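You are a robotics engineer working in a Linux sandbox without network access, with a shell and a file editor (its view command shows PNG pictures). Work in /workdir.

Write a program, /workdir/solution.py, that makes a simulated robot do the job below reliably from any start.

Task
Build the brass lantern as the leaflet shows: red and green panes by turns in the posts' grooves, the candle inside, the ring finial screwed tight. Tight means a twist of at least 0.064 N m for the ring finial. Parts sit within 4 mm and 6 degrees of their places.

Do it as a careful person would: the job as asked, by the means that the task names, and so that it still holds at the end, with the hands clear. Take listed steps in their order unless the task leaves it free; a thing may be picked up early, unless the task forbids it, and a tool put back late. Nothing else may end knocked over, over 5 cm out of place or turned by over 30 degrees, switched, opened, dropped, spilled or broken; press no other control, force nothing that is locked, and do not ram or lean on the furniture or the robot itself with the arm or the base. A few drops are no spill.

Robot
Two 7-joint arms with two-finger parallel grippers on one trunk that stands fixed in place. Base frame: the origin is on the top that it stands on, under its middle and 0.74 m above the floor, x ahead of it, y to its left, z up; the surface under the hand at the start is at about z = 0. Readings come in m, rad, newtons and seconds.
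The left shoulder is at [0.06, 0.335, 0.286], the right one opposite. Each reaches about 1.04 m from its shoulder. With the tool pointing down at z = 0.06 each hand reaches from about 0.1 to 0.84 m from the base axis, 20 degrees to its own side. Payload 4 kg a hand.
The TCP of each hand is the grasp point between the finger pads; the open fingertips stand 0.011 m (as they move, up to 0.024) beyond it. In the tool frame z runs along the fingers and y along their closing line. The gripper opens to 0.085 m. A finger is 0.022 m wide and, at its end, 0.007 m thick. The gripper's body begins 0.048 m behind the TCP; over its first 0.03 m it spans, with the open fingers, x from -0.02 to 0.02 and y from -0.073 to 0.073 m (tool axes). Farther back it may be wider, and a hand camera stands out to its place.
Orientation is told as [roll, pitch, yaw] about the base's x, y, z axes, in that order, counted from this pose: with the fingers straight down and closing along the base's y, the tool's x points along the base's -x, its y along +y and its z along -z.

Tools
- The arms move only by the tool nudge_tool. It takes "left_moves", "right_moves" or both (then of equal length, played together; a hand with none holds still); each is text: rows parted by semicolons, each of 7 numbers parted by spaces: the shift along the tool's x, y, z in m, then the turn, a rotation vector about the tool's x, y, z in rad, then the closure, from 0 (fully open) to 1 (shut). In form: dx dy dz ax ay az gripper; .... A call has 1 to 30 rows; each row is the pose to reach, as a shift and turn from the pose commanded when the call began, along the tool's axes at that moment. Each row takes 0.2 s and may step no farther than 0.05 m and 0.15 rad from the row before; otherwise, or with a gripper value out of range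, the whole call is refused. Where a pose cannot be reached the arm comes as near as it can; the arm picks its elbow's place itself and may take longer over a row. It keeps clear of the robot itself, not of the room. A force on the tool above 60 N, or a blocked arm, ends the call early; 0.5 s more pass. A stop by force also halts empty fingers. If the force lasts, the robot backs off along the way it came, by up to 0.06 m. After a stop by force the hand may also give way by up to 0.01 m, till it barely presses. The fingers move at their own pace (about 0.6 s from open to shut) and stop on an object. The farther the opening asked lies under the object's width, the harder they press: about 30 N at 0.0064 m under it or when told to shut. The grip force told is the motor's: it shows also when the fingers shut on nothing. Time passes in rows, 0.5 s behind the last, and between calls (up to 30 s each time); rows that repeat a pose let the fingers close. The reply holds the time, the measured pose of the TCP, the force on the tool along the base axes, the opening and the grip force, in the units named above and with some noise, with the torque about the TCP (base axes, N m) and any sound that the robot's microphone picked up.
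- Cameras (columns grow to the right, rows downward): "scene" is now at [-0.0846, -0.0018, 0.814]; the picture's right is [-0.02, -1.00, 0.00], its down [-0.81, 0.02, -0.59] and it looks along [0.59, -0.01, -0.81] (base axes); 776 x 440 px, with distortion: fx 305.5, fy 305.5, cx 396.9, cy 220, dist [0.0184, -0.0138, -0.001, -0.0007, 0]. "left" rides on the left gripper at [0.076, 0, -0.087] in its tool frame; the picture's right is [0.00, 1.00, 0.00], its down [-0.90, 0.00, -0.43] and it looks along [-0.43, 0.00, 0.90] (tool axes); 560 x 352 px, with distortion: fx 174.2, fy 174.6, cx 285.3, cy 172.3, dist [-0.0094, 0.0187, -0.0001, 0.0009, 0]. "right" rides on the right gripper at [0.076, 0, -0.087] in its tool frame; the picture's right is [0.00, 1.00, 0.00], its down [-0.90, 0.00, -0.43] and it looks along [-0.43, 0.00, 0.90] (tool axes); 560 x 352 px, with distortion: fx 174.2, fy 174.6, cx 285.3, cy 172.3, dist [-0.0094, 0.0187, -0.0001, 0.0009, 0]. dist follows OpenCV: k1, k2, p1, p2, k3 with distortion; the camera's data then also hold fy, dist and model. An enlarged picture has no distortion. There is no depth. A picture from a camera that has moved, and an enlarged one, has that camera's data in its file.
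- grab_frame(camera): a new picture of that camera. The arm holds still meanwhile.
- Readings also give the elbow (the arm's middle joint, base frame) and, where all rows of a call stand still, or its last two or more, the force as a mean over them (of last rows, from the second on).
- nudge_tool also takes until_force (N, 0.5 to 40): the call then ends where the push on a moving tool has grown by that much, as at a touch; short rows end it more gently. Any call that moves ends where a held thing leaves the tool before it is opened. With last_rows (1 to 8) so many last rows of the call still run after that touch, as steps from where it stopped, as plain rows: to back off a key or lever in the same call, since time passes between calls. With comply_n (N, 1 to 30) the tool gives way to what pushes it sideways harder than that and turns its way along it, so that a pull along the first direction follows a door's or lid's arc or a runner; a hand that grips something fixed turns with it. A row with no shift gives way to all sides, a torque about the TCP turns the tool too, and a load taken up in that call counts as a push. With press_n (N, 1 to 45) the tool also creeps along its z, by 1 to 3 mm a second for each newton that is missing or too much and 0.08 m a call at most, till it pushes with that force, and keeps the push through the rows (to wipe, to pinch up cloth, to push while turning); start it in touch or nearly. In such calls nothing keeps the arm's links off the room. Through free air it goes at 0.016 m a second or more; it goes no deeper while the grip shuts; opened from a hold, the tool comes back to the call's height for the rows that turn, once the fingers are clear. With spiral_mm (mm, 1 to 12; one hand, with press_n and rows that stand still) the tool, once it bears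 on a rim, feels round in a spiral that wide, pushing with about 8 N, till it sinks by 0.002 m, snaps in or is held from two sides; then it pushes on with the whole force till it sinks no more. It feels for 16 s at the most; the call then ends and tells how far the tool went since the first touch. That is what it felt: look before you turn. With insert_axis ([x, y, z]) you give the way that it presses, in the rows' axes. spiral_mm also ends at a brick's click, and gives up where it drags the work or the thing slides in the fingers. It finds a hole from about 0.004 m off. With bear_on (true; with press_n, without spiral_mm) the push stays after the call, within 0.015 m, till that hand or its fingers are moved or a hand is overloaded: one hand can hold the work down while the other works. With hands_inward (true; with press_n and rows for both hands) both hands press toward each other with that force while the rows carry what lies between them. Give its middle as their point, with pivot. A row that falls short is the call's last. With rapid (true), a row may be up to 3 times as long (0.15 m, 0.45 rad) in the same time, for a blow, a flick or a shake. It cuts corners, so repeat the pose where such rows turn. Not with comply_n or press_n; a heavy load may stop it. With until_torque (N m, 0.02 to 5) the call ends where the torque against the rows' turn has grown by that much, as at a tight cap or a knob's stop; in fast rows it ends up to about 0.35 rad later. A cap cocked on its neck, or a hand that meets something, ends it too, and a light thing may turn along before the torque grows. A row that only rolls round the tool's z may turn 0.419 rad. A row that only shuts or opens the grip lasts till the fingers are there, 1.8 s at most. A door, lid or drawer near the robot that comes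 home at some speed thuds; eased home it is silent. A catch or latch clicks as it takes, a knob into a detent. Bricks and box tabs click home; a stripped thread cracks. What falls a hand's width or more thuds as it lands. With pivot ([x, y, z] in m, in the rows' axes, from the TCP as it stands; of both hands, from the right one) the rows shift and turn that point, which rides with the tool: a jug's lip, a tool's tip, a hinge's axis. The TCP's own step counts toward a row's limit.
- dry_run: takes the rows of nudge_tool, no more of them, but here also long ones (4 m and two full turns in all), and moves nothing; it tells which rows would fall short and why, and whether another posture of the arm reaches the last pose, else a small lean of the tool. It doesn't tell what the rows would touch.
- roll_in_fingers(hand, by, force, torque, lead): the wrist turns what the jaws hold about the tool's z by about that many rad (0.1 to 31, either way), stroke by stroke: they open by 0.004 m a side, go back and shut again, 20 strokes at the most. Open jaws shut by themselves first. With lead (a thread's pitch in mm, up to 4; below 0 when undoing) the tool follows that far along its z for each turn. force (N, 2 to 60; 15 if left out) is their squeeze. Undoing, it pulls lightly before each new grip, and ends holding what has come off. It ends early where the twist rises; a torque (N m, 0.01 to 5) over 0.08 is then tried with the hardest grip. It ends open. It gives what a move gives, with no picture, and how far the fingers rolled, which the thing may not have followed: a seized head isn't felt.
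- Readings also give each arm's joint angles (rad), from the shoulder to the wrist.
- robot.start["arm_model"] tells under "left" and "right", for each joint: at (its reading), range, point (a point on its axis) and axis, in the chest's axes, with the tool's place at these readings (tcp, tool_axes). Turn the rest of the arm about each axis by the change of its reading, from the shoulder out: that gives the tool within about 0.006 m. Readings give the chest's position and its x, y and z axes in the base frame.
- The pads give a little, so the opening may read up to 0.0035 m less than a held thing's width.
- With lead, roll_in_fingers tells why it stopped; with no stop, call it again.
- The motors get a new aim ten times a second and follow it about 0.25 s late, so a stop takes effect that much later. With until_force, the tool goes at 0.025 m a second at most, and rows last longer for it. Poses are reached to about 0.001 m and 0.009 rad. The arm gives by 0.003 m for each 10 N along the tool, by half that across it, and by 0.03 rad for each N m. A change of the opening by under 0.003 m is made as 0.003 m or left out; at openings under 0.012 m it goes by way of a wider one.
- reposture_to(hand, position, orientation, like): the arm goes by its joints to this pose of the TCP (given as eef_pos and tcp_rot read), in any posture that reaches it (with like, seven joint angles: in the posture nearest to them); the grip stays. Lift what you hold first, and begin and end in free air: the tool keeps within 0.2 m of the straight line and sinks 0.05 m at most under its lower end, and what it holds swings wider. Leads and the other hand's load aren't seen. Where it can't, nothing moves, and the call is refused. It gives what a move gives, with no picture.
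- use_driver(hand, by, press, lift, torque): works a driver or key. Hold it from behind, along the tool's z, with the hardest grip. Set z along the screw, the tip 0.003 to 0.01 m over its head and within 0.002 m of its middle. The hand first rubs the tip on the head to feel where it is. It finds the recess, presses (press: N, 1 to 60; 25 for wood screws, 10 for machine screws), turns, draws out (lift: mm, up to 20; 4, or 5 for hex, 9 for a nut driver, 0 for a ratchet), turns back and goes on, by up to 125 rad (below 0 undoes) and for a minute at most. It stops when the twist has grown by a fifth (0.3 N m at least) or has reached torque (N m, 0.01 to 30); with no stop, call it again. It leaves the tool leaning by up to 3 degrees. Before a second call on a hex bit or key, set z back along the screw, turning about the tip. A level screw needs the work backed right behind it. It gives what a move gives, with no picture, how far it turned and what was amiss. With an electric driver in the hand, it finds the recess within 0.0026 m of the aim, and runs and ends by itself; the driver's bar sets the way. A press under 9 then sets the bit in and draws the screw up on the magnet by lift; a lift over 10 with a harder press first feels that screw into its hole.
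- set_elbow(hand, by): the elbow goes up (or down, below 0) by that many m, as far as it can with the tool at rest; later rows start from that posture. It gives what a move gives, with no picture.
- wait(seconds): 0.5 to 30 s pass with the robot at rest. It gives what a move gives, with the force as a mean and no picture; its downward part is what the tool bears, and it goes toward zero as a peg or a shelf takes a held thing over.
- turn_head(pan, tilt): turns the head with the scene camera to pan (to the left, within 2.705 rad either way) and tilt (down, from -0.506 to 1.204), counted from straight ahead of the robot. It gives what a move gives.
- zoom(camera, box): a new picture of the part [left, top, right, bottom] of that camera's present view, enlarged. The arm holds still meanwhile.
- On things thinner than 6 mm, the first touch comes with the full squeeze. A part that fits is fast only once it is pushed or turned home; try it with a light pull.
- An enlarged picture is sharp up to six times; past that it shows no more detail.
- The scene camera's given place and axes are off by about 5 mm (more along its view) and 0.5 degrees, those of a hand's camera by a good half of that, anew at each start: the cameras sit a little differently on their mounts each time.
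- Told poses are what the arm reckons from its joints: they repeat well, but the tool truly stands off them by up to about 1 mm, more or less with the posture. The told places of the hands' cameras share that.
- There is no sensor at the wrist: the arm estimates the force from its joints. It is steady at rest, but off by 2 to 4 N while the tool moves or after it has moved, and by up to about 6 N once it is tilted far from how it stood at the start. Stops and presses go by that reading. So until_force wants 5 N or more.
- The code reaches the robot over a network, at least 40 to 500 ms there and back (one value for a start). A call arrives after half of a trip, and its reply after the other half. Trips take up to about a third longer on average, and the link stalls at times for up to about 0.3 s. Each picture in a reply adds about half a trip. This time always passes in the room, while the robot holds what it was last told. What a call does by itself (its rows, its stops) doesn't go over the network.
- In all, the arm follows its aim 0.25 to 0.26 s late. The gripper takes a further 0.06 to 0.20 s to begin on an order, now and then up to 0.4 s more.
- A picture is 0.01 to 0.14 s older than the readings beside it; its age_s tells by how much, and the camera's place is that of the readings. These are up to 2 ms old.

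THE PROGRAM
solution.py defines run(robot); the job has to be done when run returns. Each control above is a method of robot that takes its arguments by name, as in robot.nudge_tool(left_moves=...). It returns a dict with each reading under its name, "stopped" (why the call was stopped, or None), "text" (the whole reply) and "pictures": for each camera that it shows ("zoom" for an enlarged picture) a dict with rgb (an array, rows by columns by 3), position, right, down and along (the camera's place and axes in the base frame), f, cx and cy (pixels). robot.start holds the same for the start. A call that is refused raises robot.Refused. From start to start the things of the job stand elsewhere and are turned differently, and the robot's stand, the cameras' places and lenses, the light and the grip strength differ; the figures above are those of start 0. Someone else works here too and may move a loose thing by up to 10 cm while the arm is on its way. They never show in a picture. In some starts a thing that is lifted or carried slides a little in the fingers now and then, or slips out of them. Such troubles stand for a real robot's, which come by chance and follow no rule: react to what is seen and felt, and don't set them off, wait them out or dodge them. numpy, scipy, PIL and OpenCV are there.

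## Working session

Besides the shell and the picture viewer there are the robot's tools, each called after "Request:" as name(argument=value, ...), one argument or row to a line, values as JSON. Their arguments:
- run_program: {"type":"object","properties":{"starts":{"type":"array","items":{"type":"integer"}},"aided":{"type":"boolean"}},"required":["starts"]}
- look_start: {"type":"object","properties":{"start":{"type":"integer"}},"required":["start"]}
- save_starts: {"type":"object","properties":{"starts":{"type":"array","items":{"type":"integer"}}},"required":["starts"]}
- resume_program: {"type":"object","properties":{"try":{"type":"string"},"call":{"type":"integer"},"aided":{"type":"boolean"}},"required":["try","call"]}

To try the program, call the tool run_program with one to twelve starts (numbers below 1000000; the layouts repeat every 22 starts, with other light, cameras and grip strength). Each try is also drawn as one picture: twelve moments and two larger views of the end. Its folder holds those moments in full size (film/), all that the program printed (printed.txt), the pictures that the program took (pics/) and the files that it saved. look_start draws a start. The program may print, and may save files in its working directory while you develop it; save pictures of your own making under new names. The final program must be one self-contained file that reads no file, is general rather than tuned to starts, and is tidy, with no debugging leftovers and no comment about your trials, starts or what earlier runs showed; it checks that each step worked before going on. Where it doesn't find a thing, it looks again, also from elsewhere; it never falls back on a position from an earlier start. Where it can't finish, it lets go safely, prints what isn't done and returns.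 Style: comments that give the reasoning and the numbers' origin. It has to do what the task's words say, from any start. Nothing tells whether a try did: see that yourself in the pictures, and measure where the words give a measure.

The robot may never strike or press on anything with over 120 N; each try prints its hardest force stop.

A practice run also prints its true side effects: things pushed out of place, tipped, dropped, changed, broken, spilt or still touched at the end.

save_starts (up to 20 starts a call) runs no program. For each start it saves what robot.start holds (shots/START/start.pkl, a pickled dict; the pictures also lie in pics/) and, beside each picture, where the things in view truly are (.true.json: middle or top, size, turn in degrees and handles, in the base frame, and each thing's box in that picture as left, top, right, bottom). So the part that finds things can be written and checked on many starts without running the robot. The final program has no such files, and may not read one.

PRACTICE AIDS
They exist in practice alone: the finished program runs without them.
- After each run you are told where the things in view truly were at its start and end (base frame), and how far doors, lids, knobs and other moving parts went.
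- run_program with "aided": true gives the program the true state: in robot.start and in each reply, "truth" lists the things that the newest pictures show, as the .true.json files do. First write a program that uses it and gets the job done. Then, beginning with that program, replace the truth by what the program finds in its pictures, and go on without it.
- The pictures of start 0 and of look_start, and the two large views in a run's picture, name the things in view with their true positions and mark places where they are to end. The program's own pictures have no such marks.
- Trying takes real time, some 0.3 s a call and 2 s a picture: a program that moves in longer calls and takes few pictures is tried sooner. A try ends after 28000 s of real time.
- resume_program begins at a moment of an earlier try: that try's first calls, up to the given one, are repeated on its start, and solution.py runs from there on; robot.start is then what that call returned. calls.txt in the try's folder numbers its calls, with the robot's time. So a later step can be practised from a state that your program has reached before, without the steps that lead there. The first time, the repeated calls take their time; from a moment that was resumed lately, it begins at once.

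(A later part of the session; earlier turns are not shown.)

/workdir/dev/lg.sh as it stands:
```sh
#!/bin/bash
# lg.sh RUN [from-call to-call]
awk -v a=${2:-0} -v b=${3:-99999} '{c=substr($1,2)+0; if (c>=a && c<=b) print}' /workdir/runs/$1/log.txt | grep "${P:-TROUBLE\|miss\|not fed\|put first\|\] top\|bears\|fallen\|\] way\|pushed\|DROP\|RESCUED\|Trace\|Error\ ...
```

Request:
run_program(
  starts=[56,57,74,79,80,95,105,88],
)

```text
start 56: the program ran to its end; ended at 926 s after 351 calls; force stops 0; side effects: none; picture: runs/032_start56/film.png
truly, at the start (base frame, m): lantern base middle [0.483, 0.014, 0.013], turned -137.0 degrees; grooved post middle [0.401, -0.26, 0.067], turned 0.0 degrees; grooved post middle [0.401, -0.207, 0.067], turned 0.0 degrees; grooved post middle [0.4, -0.154, 0.067], turned 0.0 degrees; grooved post middle [0.457, -0.26, 0.067], turned 0.0 degrees; grooved post middle [0.457, -0.207, 0.067], turned 0.0 degrees; grooved post middle [0.456, -0.154, 0.067], turned 0.0 degrees; red pane middle [0.564, 0.191, 0.058], turned 92.0 degrees; green pane middle [0.494, 0.189, 0.058], turned 92.0 degrees; red pane middle [0.529, 0.19, 0.058], turned 92.0 degrees; green pane middle [0.424, 0.187, 0.058], turned 92.0 degrees; red pane middle [0.389, 0.186, 0.058], turned 92.0 degrees; green pane middle [0.459, 0.188, 0.058], turned 92.0 degrees; candle cup middle [0.574, -0.425, 0.014], turned -177.0 degrees; lantern candle middle [0.545, -0.28, 0.039], turned 90.0 degrees; lantern crown middle [0.469, 0.402, 0.022], turned -91.0 degrees
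truly, at the end (base frame, m): lantern base middle [0.483, 0.014, 0.013], turned -137.0 degrees; grooved post middle [0.527, 0.055, 0.071], turned 42.0 degrees; grooved post middle [0.426, 0.032, 0.072], turned 163.0 degrees; grooved post middle [0.439, -0.026, 0.071], turned -138.0 degrees; grooved post middle [0.54, -0.003, 0.071], turned -18.0 degrees; grooved post middle [0.47, 0.073, 0.071], turned 102.0 degrees; grooved post middle [0.496, -0.044, 0.072], turned -78.0 degrees; red pane middle [0.519, -0.025, 0.076], turned 42.0 degrees; green pane middle [0.535, 0.026, 0.076], turned 102.0 degrees; red pane middle [0.431, 0.002, 0.076], turned 103.0 degrees; green pane middle [0.447, 0.054, 0.076], turned 42.0 degrees; red pane middle [0.499, 0.065, 0.076], turned 162.0 degrees; green pane middle [0.467, -0.036, 0.076], turned 164.0 degrees; candle cup middle [0.484, 0.015, 0.026], turned -134.0 degrees; lantern candle middle [0.483, 0.015, 0.049], turned 103.0 degrees; lantern crown middle [0.482, 0.015, 0.134], turned -79.0 degrees
Trouble: the red pane is not where it was seen.
The lantern is built, and its finial is tight.

start 57: the program ran to its end; ended at 1102 s after 424 calls; force stops 0; side effects: none; picture: runs/032_start57/film.png
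truly, at the start (base frame, m): lantern base middle [0.566, 0.012, 0.013], turned 147.0 degrees; grooved post middle [0.449, -0.274, 0.067], turned 0.0 degrees; grooved post middle [0.449, -0.221, 0.067], turned 0.0 degrees; grooved post middle [0.449, -0.168, 0.067], turned 0.0 degrees; grooved post middle [0.505, -0.274, 0.067], turned 0.0 degrees; grooved post middle [0.505, -0.221, 0.067], turned 0.0 degrees; grooved post middle [0.505, -0.168, 0.067], turned 0.0 degrees; red pane middle [0.62, 0.226, 0.058], turned 87.0 degrees; green pane middle [0.55, 0.229, 0.058], turned 87.0 degrees; red pane middle [0.585, 0.227, 0.058], turned 87.0 degrees; green pane middle [0.48, 0.233, 0.058], turned 87.0 degrees; red pane middle [0.445, 0.235, 0.058], turned 87.0 degrees; green pane middle [0.515, 0.231, 0.058], turned 87.0 degrees; candle cup middle [0.549, -0.389, 0.022], turned -139.0 degrees; lantern candle middle [0.564, -0.289, 0.039], turned -31.0 degrees; lantern crown middle [0.495, 0.359, 0.022], turned -21.0 degrees
truly, at the end (base frame, m): lantern base middle [0.566, 0.012, 0.013], turned 147.0 degrees; grooved post middle [0.619, 0.039, 0.071], turned 26.0 degrees; grooved post middle [0.57, 0.072, 0.071], turned 86.0 degrees; grooved post middle [0.616, -0.021, 0.071], turned -34.0 degrees; grooved post middle [0.516, 0.045, 0.071], turned 147.0 degrees; grooved post middle [0.562, -0.048, 0.071], turned -94.0 degrees; grooved post middle [0.512, -0.015, 0.071], turned -154.0 degrees; red pane middle [0.513, 0.015, 0.076], turned 86.0 degrees; green pane middle [0.619, 0.009, 0.076], turned 87.0 degrees; red pane middle [0.589, -0.036, 0.076], turned 26.0 degrees; green pane middle [0.542, 0.059, 0.076], turned 27.0 degrees; red pane middle [0.595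, 0.056, 0.076], turned 146.0 degrees; green pane middle [0.537, -0.033, 0.076], turned 146.0 degrees; candle cup middle [0.566, 0.013, 0.026], turned -114.0 degrees; lantern candle middle [0.566, 0.013, 0.049], turned -4.0 degrees; lantern crown middle [0.566, 0.012, 0.134], turned -35.0 degrees
Trouble: the fingers missed the finial.
Trouble: the fingers met something on their way to the finial.
Trouble: the fingers met something on their way to the finial.
Trouble: the fingers met something on their way to the finial.
Trouble: the roof slipped out of the fingers.
Trouble: the finial lies on its side.
The lantern is built, and its finial is tight.

start 74: the program ran to its end; ended at 1820 s after 771 calls; force stops 0; side effects: none; picture: runs/032_start74/film.png
truly, at the start (base frame, m): lantern base middle [0.572, 0.063, 0.013], turned 117.0 degrees; grooved post middle [0.451, -0.21, 0.067], turned 0.0 degrees; grooved post middle [0.45, -0.157, 0.067], turned 0.0 degrees; grooved post middle [0.45, -0.104, 0.067], turned 0.0 degrees; grooved post middle [0.507, -0.21, 0.067], turned 0.0 degrees; grooved post middle [0.506, -0.157, 0.067], turned 0.0 degrees; grooved post middle [0.506, -0.104, 0.067], turned 0.0 degrees; red pane middle [0.62, 0.244, 0.058], turned 89.0 degrees; green pane middle [0.55, 0.245, 0.058], turned 89.0 degrees; red pane middle [0.585, 0.244, 0.058], turned 89.0 degrees; green pane middle [0.48, 0.246, 0.058], turned 89.0 degrees; red pane middle [0.445, 0.246, 0.058], turned 89.0 degrees; green pane middle [0.515, 0.245, 0.058], turned 89.0 degrees; candle cup middle [0.687, -0.357, 0.014], turned 28.0 degrees; lantern candle middle [0.595, -0.23, 0.039], turned 90.0 degrees; lantern crown middle [0.585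, 0.426, 0.022], turned 151.0 degrees
truly, at the end (base frame, m): lantern base middle [0.572, 0.063, 0.013], turned 117.0 degrees; grooved post middle [0.546, 0.116, 0.071], turned 118.0 degrees; grooved post middle [0.598, 0.009, 0.071], turned -63.0 degrees; grooved post middle [0.605, 0.113, 0.071], turned 55.0 degrees; grooved post middle [0.539, 0.013, 0.071], turned -124.0 degrees; grooved post middle [0.513, 0.066, 0.071], turned 177.0 degrees; grooved post middle [0.632, 0.059, 0.071], turned -3.0 degrees; red pane middle [0.616, 0.033, 0.076], turned 56.0 degrees; green pane middle [0.619, 0.086, 0.076], turned 116.0 degrees; red pane middle [0.524, 0.039, 0.076], turned 115.0 degrees; green pane middle [0.528, 0.093, 0.076], turned 56.0 degrees; red pane middle [0.576, 0.116, 0.076], turned 177.0 degrees; green pane middle [0.568, 0.01, 0.076], turned 175.0 degrees; candle cup middle [0.573, 0.063, 0.026], turned 56.0 degrees; lantern candle middle [0.573, 0.063, 0.049], turned 116.0 degrees; lantern crown middle [0.571, 0.063, 0.134], turned 176.0 degrees
Trouble: the finial does not stand up.
Trouble: the finial does not stand up.
Trouble: the finial does not stand up.
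Trouble: the finial does not stand up.
Trouble: the post slipped out of the fingers.
Trouble: the controller broke the call off; the robot may have moved.
Trouble: no finial is to be seen.
Trouble: the finial is not where it was seen.
Trouble: no finial is to be seen.
Trouble: no finial is to be seen.
Trouble: the finial is not where it was seen.
Trouble: the finial is not where it was seen.
Trouble: the finial is not where it was seen.
Trouble: no finial is to be seen.
Trouble: the finial is not where it was seen.
Not done. Not in place: 1 x finial.

start 79: the program ran to its end; ended at 994 s after 362 calls; force stops 0; side effects: none; picture: runs/032_start79/film.png
truly, at the start (base frame, m): lantern base middle [0.566, 0.012, 0.013], turned 147.0 degrees; grooved post middle [0.449, -0.274, 0.067], turned 0.0 degrees; grooved post middle [0.449, -0.221, 0.067], turned 0.0 degrees; grooved post middle [0.449, -0.168, 0.067], turned 0.0 degrees; grooved post middle [0.505, -0.274, 0.067], turned 0.0 degrees; grooved post middle [0.505, -0.221, 0.067], turned 0.0 degrees; grooved post middle [0.505, -0.168, 0.067], turned 0.0 degrees; red pane middle [0.62, 0.225, 0.058], turned 87.0 degrees; green pane middle [0.55, 0.229, 0.058], turned 87.0 degrees; red pane middle [0.585, 0.227, 0.058], turned 87.0 degrees; green pane middle [0.48, 0.233, 0.058], turned 87.0 degrees; red pane middle [0.445, 0.234, 0.058], turned 87.0 degrees; green pane middle [0.515, 0.231, 0.058], turned 87.0 degrees; candle cup middle [0.549, -0.389, 0.022], turned -139.0 degrees; lantern candle middle [0.564, -0.289, 0.039], turned -31.0 degrees; lantern crown middle [0.495, 0.359, 0.022], turned -21.0 degrees
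truly, at the end (base frame, m): lantern base middle [0.566, 0.012, 0.013], turned 147.0 degrees; grooved post middle [0.619, 0.039, 0.072], turned 27.0 degrees; grooved post middle [0.569, 0.071, 0.072], turned 87.0 degrees; grooved post middle [0.616, -0.021, 0.072], turned -34.0 degrees; grooved post middle [0.516, 0.044, 0.072], turned 146.0 degrees; grooved post middle [0.563, -0.048, 0.072], turned -93.0 degrees; grooved post middle [0.513, -0.015, 0.072], turned -153.0 degrees; red pane middle [0.59, -0.036, 0.076], turned 26.0 degrees; green pane middle [0.619, 0.009, 0.076], turned 88.0 degrees; red pane middle [0.513, 0.014, 0.076], turned 88.0 degrees; green pane middle [0.541, 0.059, 0.076], turned 26.0 degrees; red pane middle [0.595, 0.056, 0.076], turned 147.0 degrees; green pane middle [0.537, -0.033, 0.076], turned 147.0 degrees; candle cup middle [0.567, 0.011, 0.026], turned -117.0 degrees; lantern candle middle [0.568, 0.011, 0.049], turned -4.0 degrees; lantern crown middle [0.566, 0.012, 0.134], turned -36.0 degrees
Trouble: the post slipped out of the fingers.
The lantern is built, and its finial is tight.

start 80: the program ran to its end; ended at 949 s after 337 calls; force stops 0; side effects: none; picture: runs/032_start80/film.png
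truly, at the start (base frame, m): lantern base middle [0.578, 0.02, 0.013], turned -43.0 degrees; grooved post middle [0.451, -0.26, 0.067], turned 0.0 degrees; grooved post middle [0.451, -0.207, 0.067], turned 0.0 degrees; grooved post middle [0.45, -0.154, 0.067], turned 0.0 degrees; grooved post middle [0.507, -0.26, 0.067], turned 0.0 degrees; grooved post middle [0.507, -0.207, 0.067], turned 0.0 degrees; grooved post middle [0.506, -0.154, 0.067], turned 0.0 degrees; red pane middle [0.617, 0.19, 0.058], turned 90.0 degrees; green pane middle [0.547, 0.19, 0.058], turned 90.0 degrees; red pane middle [0.582, 0.19, 0.058], turned 90.0 degrees; green pane middle [0.477, 0.19, 0.058], turned 90.0 degrees; red pane middle [0.442, 0.19, 0.058], turned 90.0 degrees; green pane middle [0.512, 0.19, 0.058], turned 90.0 degrees; candle cup middle [0.661, -0.388, 0.014], turned -14.0 degrees; lantern candle middle [0.618, -0.281, 0.039], turned 161.0 degrees; lantern crown middle [0.455, 0.353, 0.022], turned -145.0 degrees
truly, at the end (base frame, m): lantern base middle [0.578, 0.02, 0.013], turned -43.0 degrees; grooved post middle [0.635, 0.037, 0.071], turned 16.0 degrees; grooved post middle [0.592, 0.079, 0.071], turned 76.0 degrees; grooved post middle [0.621, -0.02, 0.071], turned -44.0 degrees; grooved post middle [0.534, 0.061, 0.071], turned 136.0 degrees; grooved post middle [0.564, -0.038, 0.071], turned -104.0 degrees; grooved post middle [0.52, 0.003, 0.071], turned -164.0 degrees; red pane middle [0.593, -0.031, 0.076], turned -163.0 degrees; green pane middle [0.63, 0.009, 0.076], turned 76.0 degrees; red pane middle [0.526, 0.033, 0.076], turned 77.0 degrees; green pane middle [0.562, 0.071, 0.076], turned -163.0 degrees; red pane middle [0.614,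 0.059, 0.076], turned 136.0 degrees; green pane middle [0.541, -0.019, 0.076], turned 136.0 degrees; candle cup middle [0.578, 0.021, 0.026], turned 2.0 degrees; lantern candle middle [0.579, 0.021, 0.049], turned 177.0 degrees; lantern crown middle [0.578, 0.021, 0.134], turned -165.0 degrees
The lantern is built, and its finial is tight.

start 95: the program ran to its end; ended at 901 s after 336 calls; force stops 0; side effects: none; picture: runs/032_start95/film.png
truly, at the start (base frame, m): lantern base middle [0.48, 0.001, 0.013], turned -142.0 degrees; grooved post middle [0.451, -0.26, 0.067], turned 0.0 degrees; grooved post middle [0.451, -0.207, 0.067], turned 0.0 degrees; grooved post middle [0.45, -0.154, 0.067], turned 0.0 degrees; grooved post middle [0.507, -0.26, 0.067], turned 0.0 degrees; grooved post middle [0.507, -0.207, 0.067], turned 0.0 degrees; grooved post middle [0.506, -0.154, 0.067], turned 0.0 degrees; red pane middle [0.617, 0.19, 0.058], turned 90.0 degrees; green pane middle [0.547, 0.19, 0.058], turned 90.0 degrees; red pane middle [0.582, 0.19, 0.058], turned 90.0 degrees; green pane middle [0.477, 0.19, 0.058], turned 90.0 degrees; red pane middle [0.442, 0.19, 0.058], turned 90.0 degrees; green pane middle [0.512, 0.19, 0.058], turned 90.0 degrees; candle cup middle [0.506, -0.424, 0.014], turned 150.0 degrees; lantern candle middle [0.652, -0.289, 0.031], turned 1.0 degrees; lantern crown middle [0.603, 0.32, 0.022], turned -97.0 degrees
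truly, at the end (base frame, m): lantern base middle [0.48, 0.001, 0.013], turned -142.0 degrees; grooved post middle [0.528, 0.037, 0.071], turned 37.0 degrees; grooved post middle [0.472, 0.06, 0.071], turned 98.0 degrees; grooved post middle [0.536, -0.022, 0.071], turned -23.0 degrees; grooved post middle [0.425, 0.023, 0.071], turned 157.0 degrees; grooved post middle [0.489, -0.058, 0.071], turned -83.0 degrees; grooved post middle [0.433, -0.036, 0.071], turned -143.0 degrees; red pane middle [0.513, -0.041, 0.076], turned 37.0 degrees; green pane middle [0.533, 0.008, 0.076], turned 97.0 degrees; red pane middle [0.428, -0.007, 0.076], turned 97.0 degrees; green pane middle [0.447, 0.043, 0.076], turned 38.0 degrees; red pane middle [0.5, 0.05, 0.076], turned 159.0 degrees; green pane middle [0.46, -0.049, 0.076], turned 158.0 degrees; candle cup middle [0.481, 0.001, 0.026], turned -171.0 degrees; lantern candle middle [0.482, 0.002, 0.049], turned 39.0 degrees; lantern crown middle [0.48, 0.001, 0.134], turned -84.0 degrees
The lantern is built, and its finial is tight.

start 105: the program ran to its end; ended at 896 s after 342 calls; force stops 0; side effects: none; picture: runs/032_start105/film.png
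truly, at the start (base frame, m): lantern base middle [0.49, -0.096, 0.013], turned -122.0 degrees; grooved post middle [0.451, -0.36, 0.067], turned 0.0 degrees; grooved post middle [0.451, -0.307, 0.067], turned 0.0 degrees; grooved post middle [0.451, -0.254, 0.067], turned 0.0 degrees; grooved post middle [0.507, -0.36, 0.067], turned 0.0 degrees; grooved post middle [0.507, -0.307, 0.067], turned 0.0 degrees; grooved post middle [0.507, -0.254, 0.067], turned 0.0 degrees; red pane middle [0.614, 0.096, 0.058], turned 86.0 degrees; green pane middle [0.544, 0.1, 0.058], turned 86.0 degrees; red pane middle [0.579, 0.098, 0.058], turned 86.0 degrees; green pane middle [0.474, 0.105, 0.058], turned 86.0 degrees; red pane middle [0.439, 0.107, 0.058], turned 86.0 degrees; green pane middle [0.509, 0.102, 0.058], turned 86.0 degrees; candle cup middle [0.438, -0.505, 0.018], turned -49.0 degrees; lantern candle middle [0.621, -0.39, 0.039], turned 111.0 degrees; lantern crown middle [0.553, 0.324, 0.021], turned 69.0 degrees
truly, at the end (base frame, m): lantern base middle [0.49, -0.096, 0.013], turned -122.0 degrees; grooved post middle [0.521, -0.045, 0.071], turned 58.0 degrees; grooved post middle [0.55, -0.098, 0.071], turned -3.0 degrees; grooved post middle [0.462, -0.043, 0.071], turned 117.0 degrees; grooved post middle [0.518, -0.149, 0.071], turned -63.0 degrees; grooved post middle [0.43, -0.093, 0.071], turned 177.0 degrees; grooved post middle [0.458, -0.146, 0.071], turned -123.0 degrees; red pane middle [0.535, -0.124, 0.076], turned 57.0 degrees; green pane middle [0.537, -0.071, 0.076], turned 118.0 degrees; red pane middle [0.443, -0.12, 0.076], turned 117.0 degrees; green pane middle [0.445, -0.068, 0.076], turned 57.0 degrees; red pane middle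 [0.492, -0.042, 0.076], turned 178.0 degrees; green pane middle [0.489, -0.149, 0.076], turned 177.0 degrees; candle cup middle [0.49, -0.095, 0.026], turned 7.0 degrees; lantern candle middle [0.49, -0.095, 0.049], turned 139.0 degrees; lantern crown middle [0.49, -0.096, 0.134], turned 56.0 degrees
Trouble: the red pane is not where it was seen.
The lantern is built, and its finial is tight.

start 88: the program ran to its end; ended at 859 s after 339 calls; force stops 0; side effects: none; picture: runs/032_start88/film.png
truly, at the start (base frame, m): lantern base middle [0.514, 0.006, 0.013], turned 30.0 degrees; grooved post middle [0.451, -0.26, 0.067], turned 0.0 degrees; grooved post middle [0.451, -0.207, 0.067], turned 0.0 degrees; grooved post middle [0.45, -0.154, 0.067], turned 0.0 degrees; grooved post middle [0.507, -0.26, 0.067], turned 0.0 degrees; grooved post middle [0.507, -0.207, 0.067], turned 0.0 degrees; grooved post middle [0.506, -0.154, 0.067], turned 0.0 degrees; red pane middle [0.61, 0.181, 0.058], turned 85.0 degrees; green pane middle [0.54, 0.187, 0.058], turned 85.0 degrees; red pane middle [0.575, 0.184, 0.058], turned 85.0 degrees; green pane middle [0.471, 0.193, 0.058], turned 85.0 degrees; red pane middle [0.436, 0.196, 0.058], turned 85.0 degrees; green pane middle [0.506, 0.19, 0.058], turned 85.0 degrees; candle cup middle [0.553, -0.425, 0.014], turned 164.0 degrees; lantern candle middle [0.629, -0.242, 0.039], turned 143.0 degrees; lantern crown middle [0.427, 0.352, 0.021], turned -157.0 degrees
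truly, at the end (base frame, m): lantern base middle [0.514, 0.006, 0.013], turned 30.0 degrees; grooved post middle [0.566, 0.036, 0.071], turned 29.0 degrees; grooved post middle [0.514, 0.066, 0.071], turned 89.0 degrees; grooved post middle [0.566, -0.023, 0.071], turned -30.0 degrees; grooved post middle [0.462, 0.036, 0.071], turned 150.0 degrees; grooved post middle [0.514, -0.053, 0.071], turned -91.0 degrees; grooved post middle [0.462, -0.023, 0.071], turned -150.0 degrees; red pane middle [0.54, -0.04, 0.076], turned 30.0 degrees; green pane middle [0.567, 0.007, 0.076], turned 89.0 degrees; red pane middle [0.461, 0.006, 0.076], turned 90.0 degrees; green pane middle [0.487, 0.052, 0.076], turned 30.0 degrees; red pane middle [0.541, 0.052, 0.076], turned 149.0 degrees; green pane middle [0.487, -0.04, 0.076], turned 149.0 degrees; candle cup middle [0.515, 0.007, 0.026], turned -166.0 degrees; lantern candle middle [0.516, 0.007, 0.049], turned 172.0 degrees; lantern crown middle [0.514, 0.007, 0.134], turned -152.0 degrees
The lantern is built, and its finial is tight.
```

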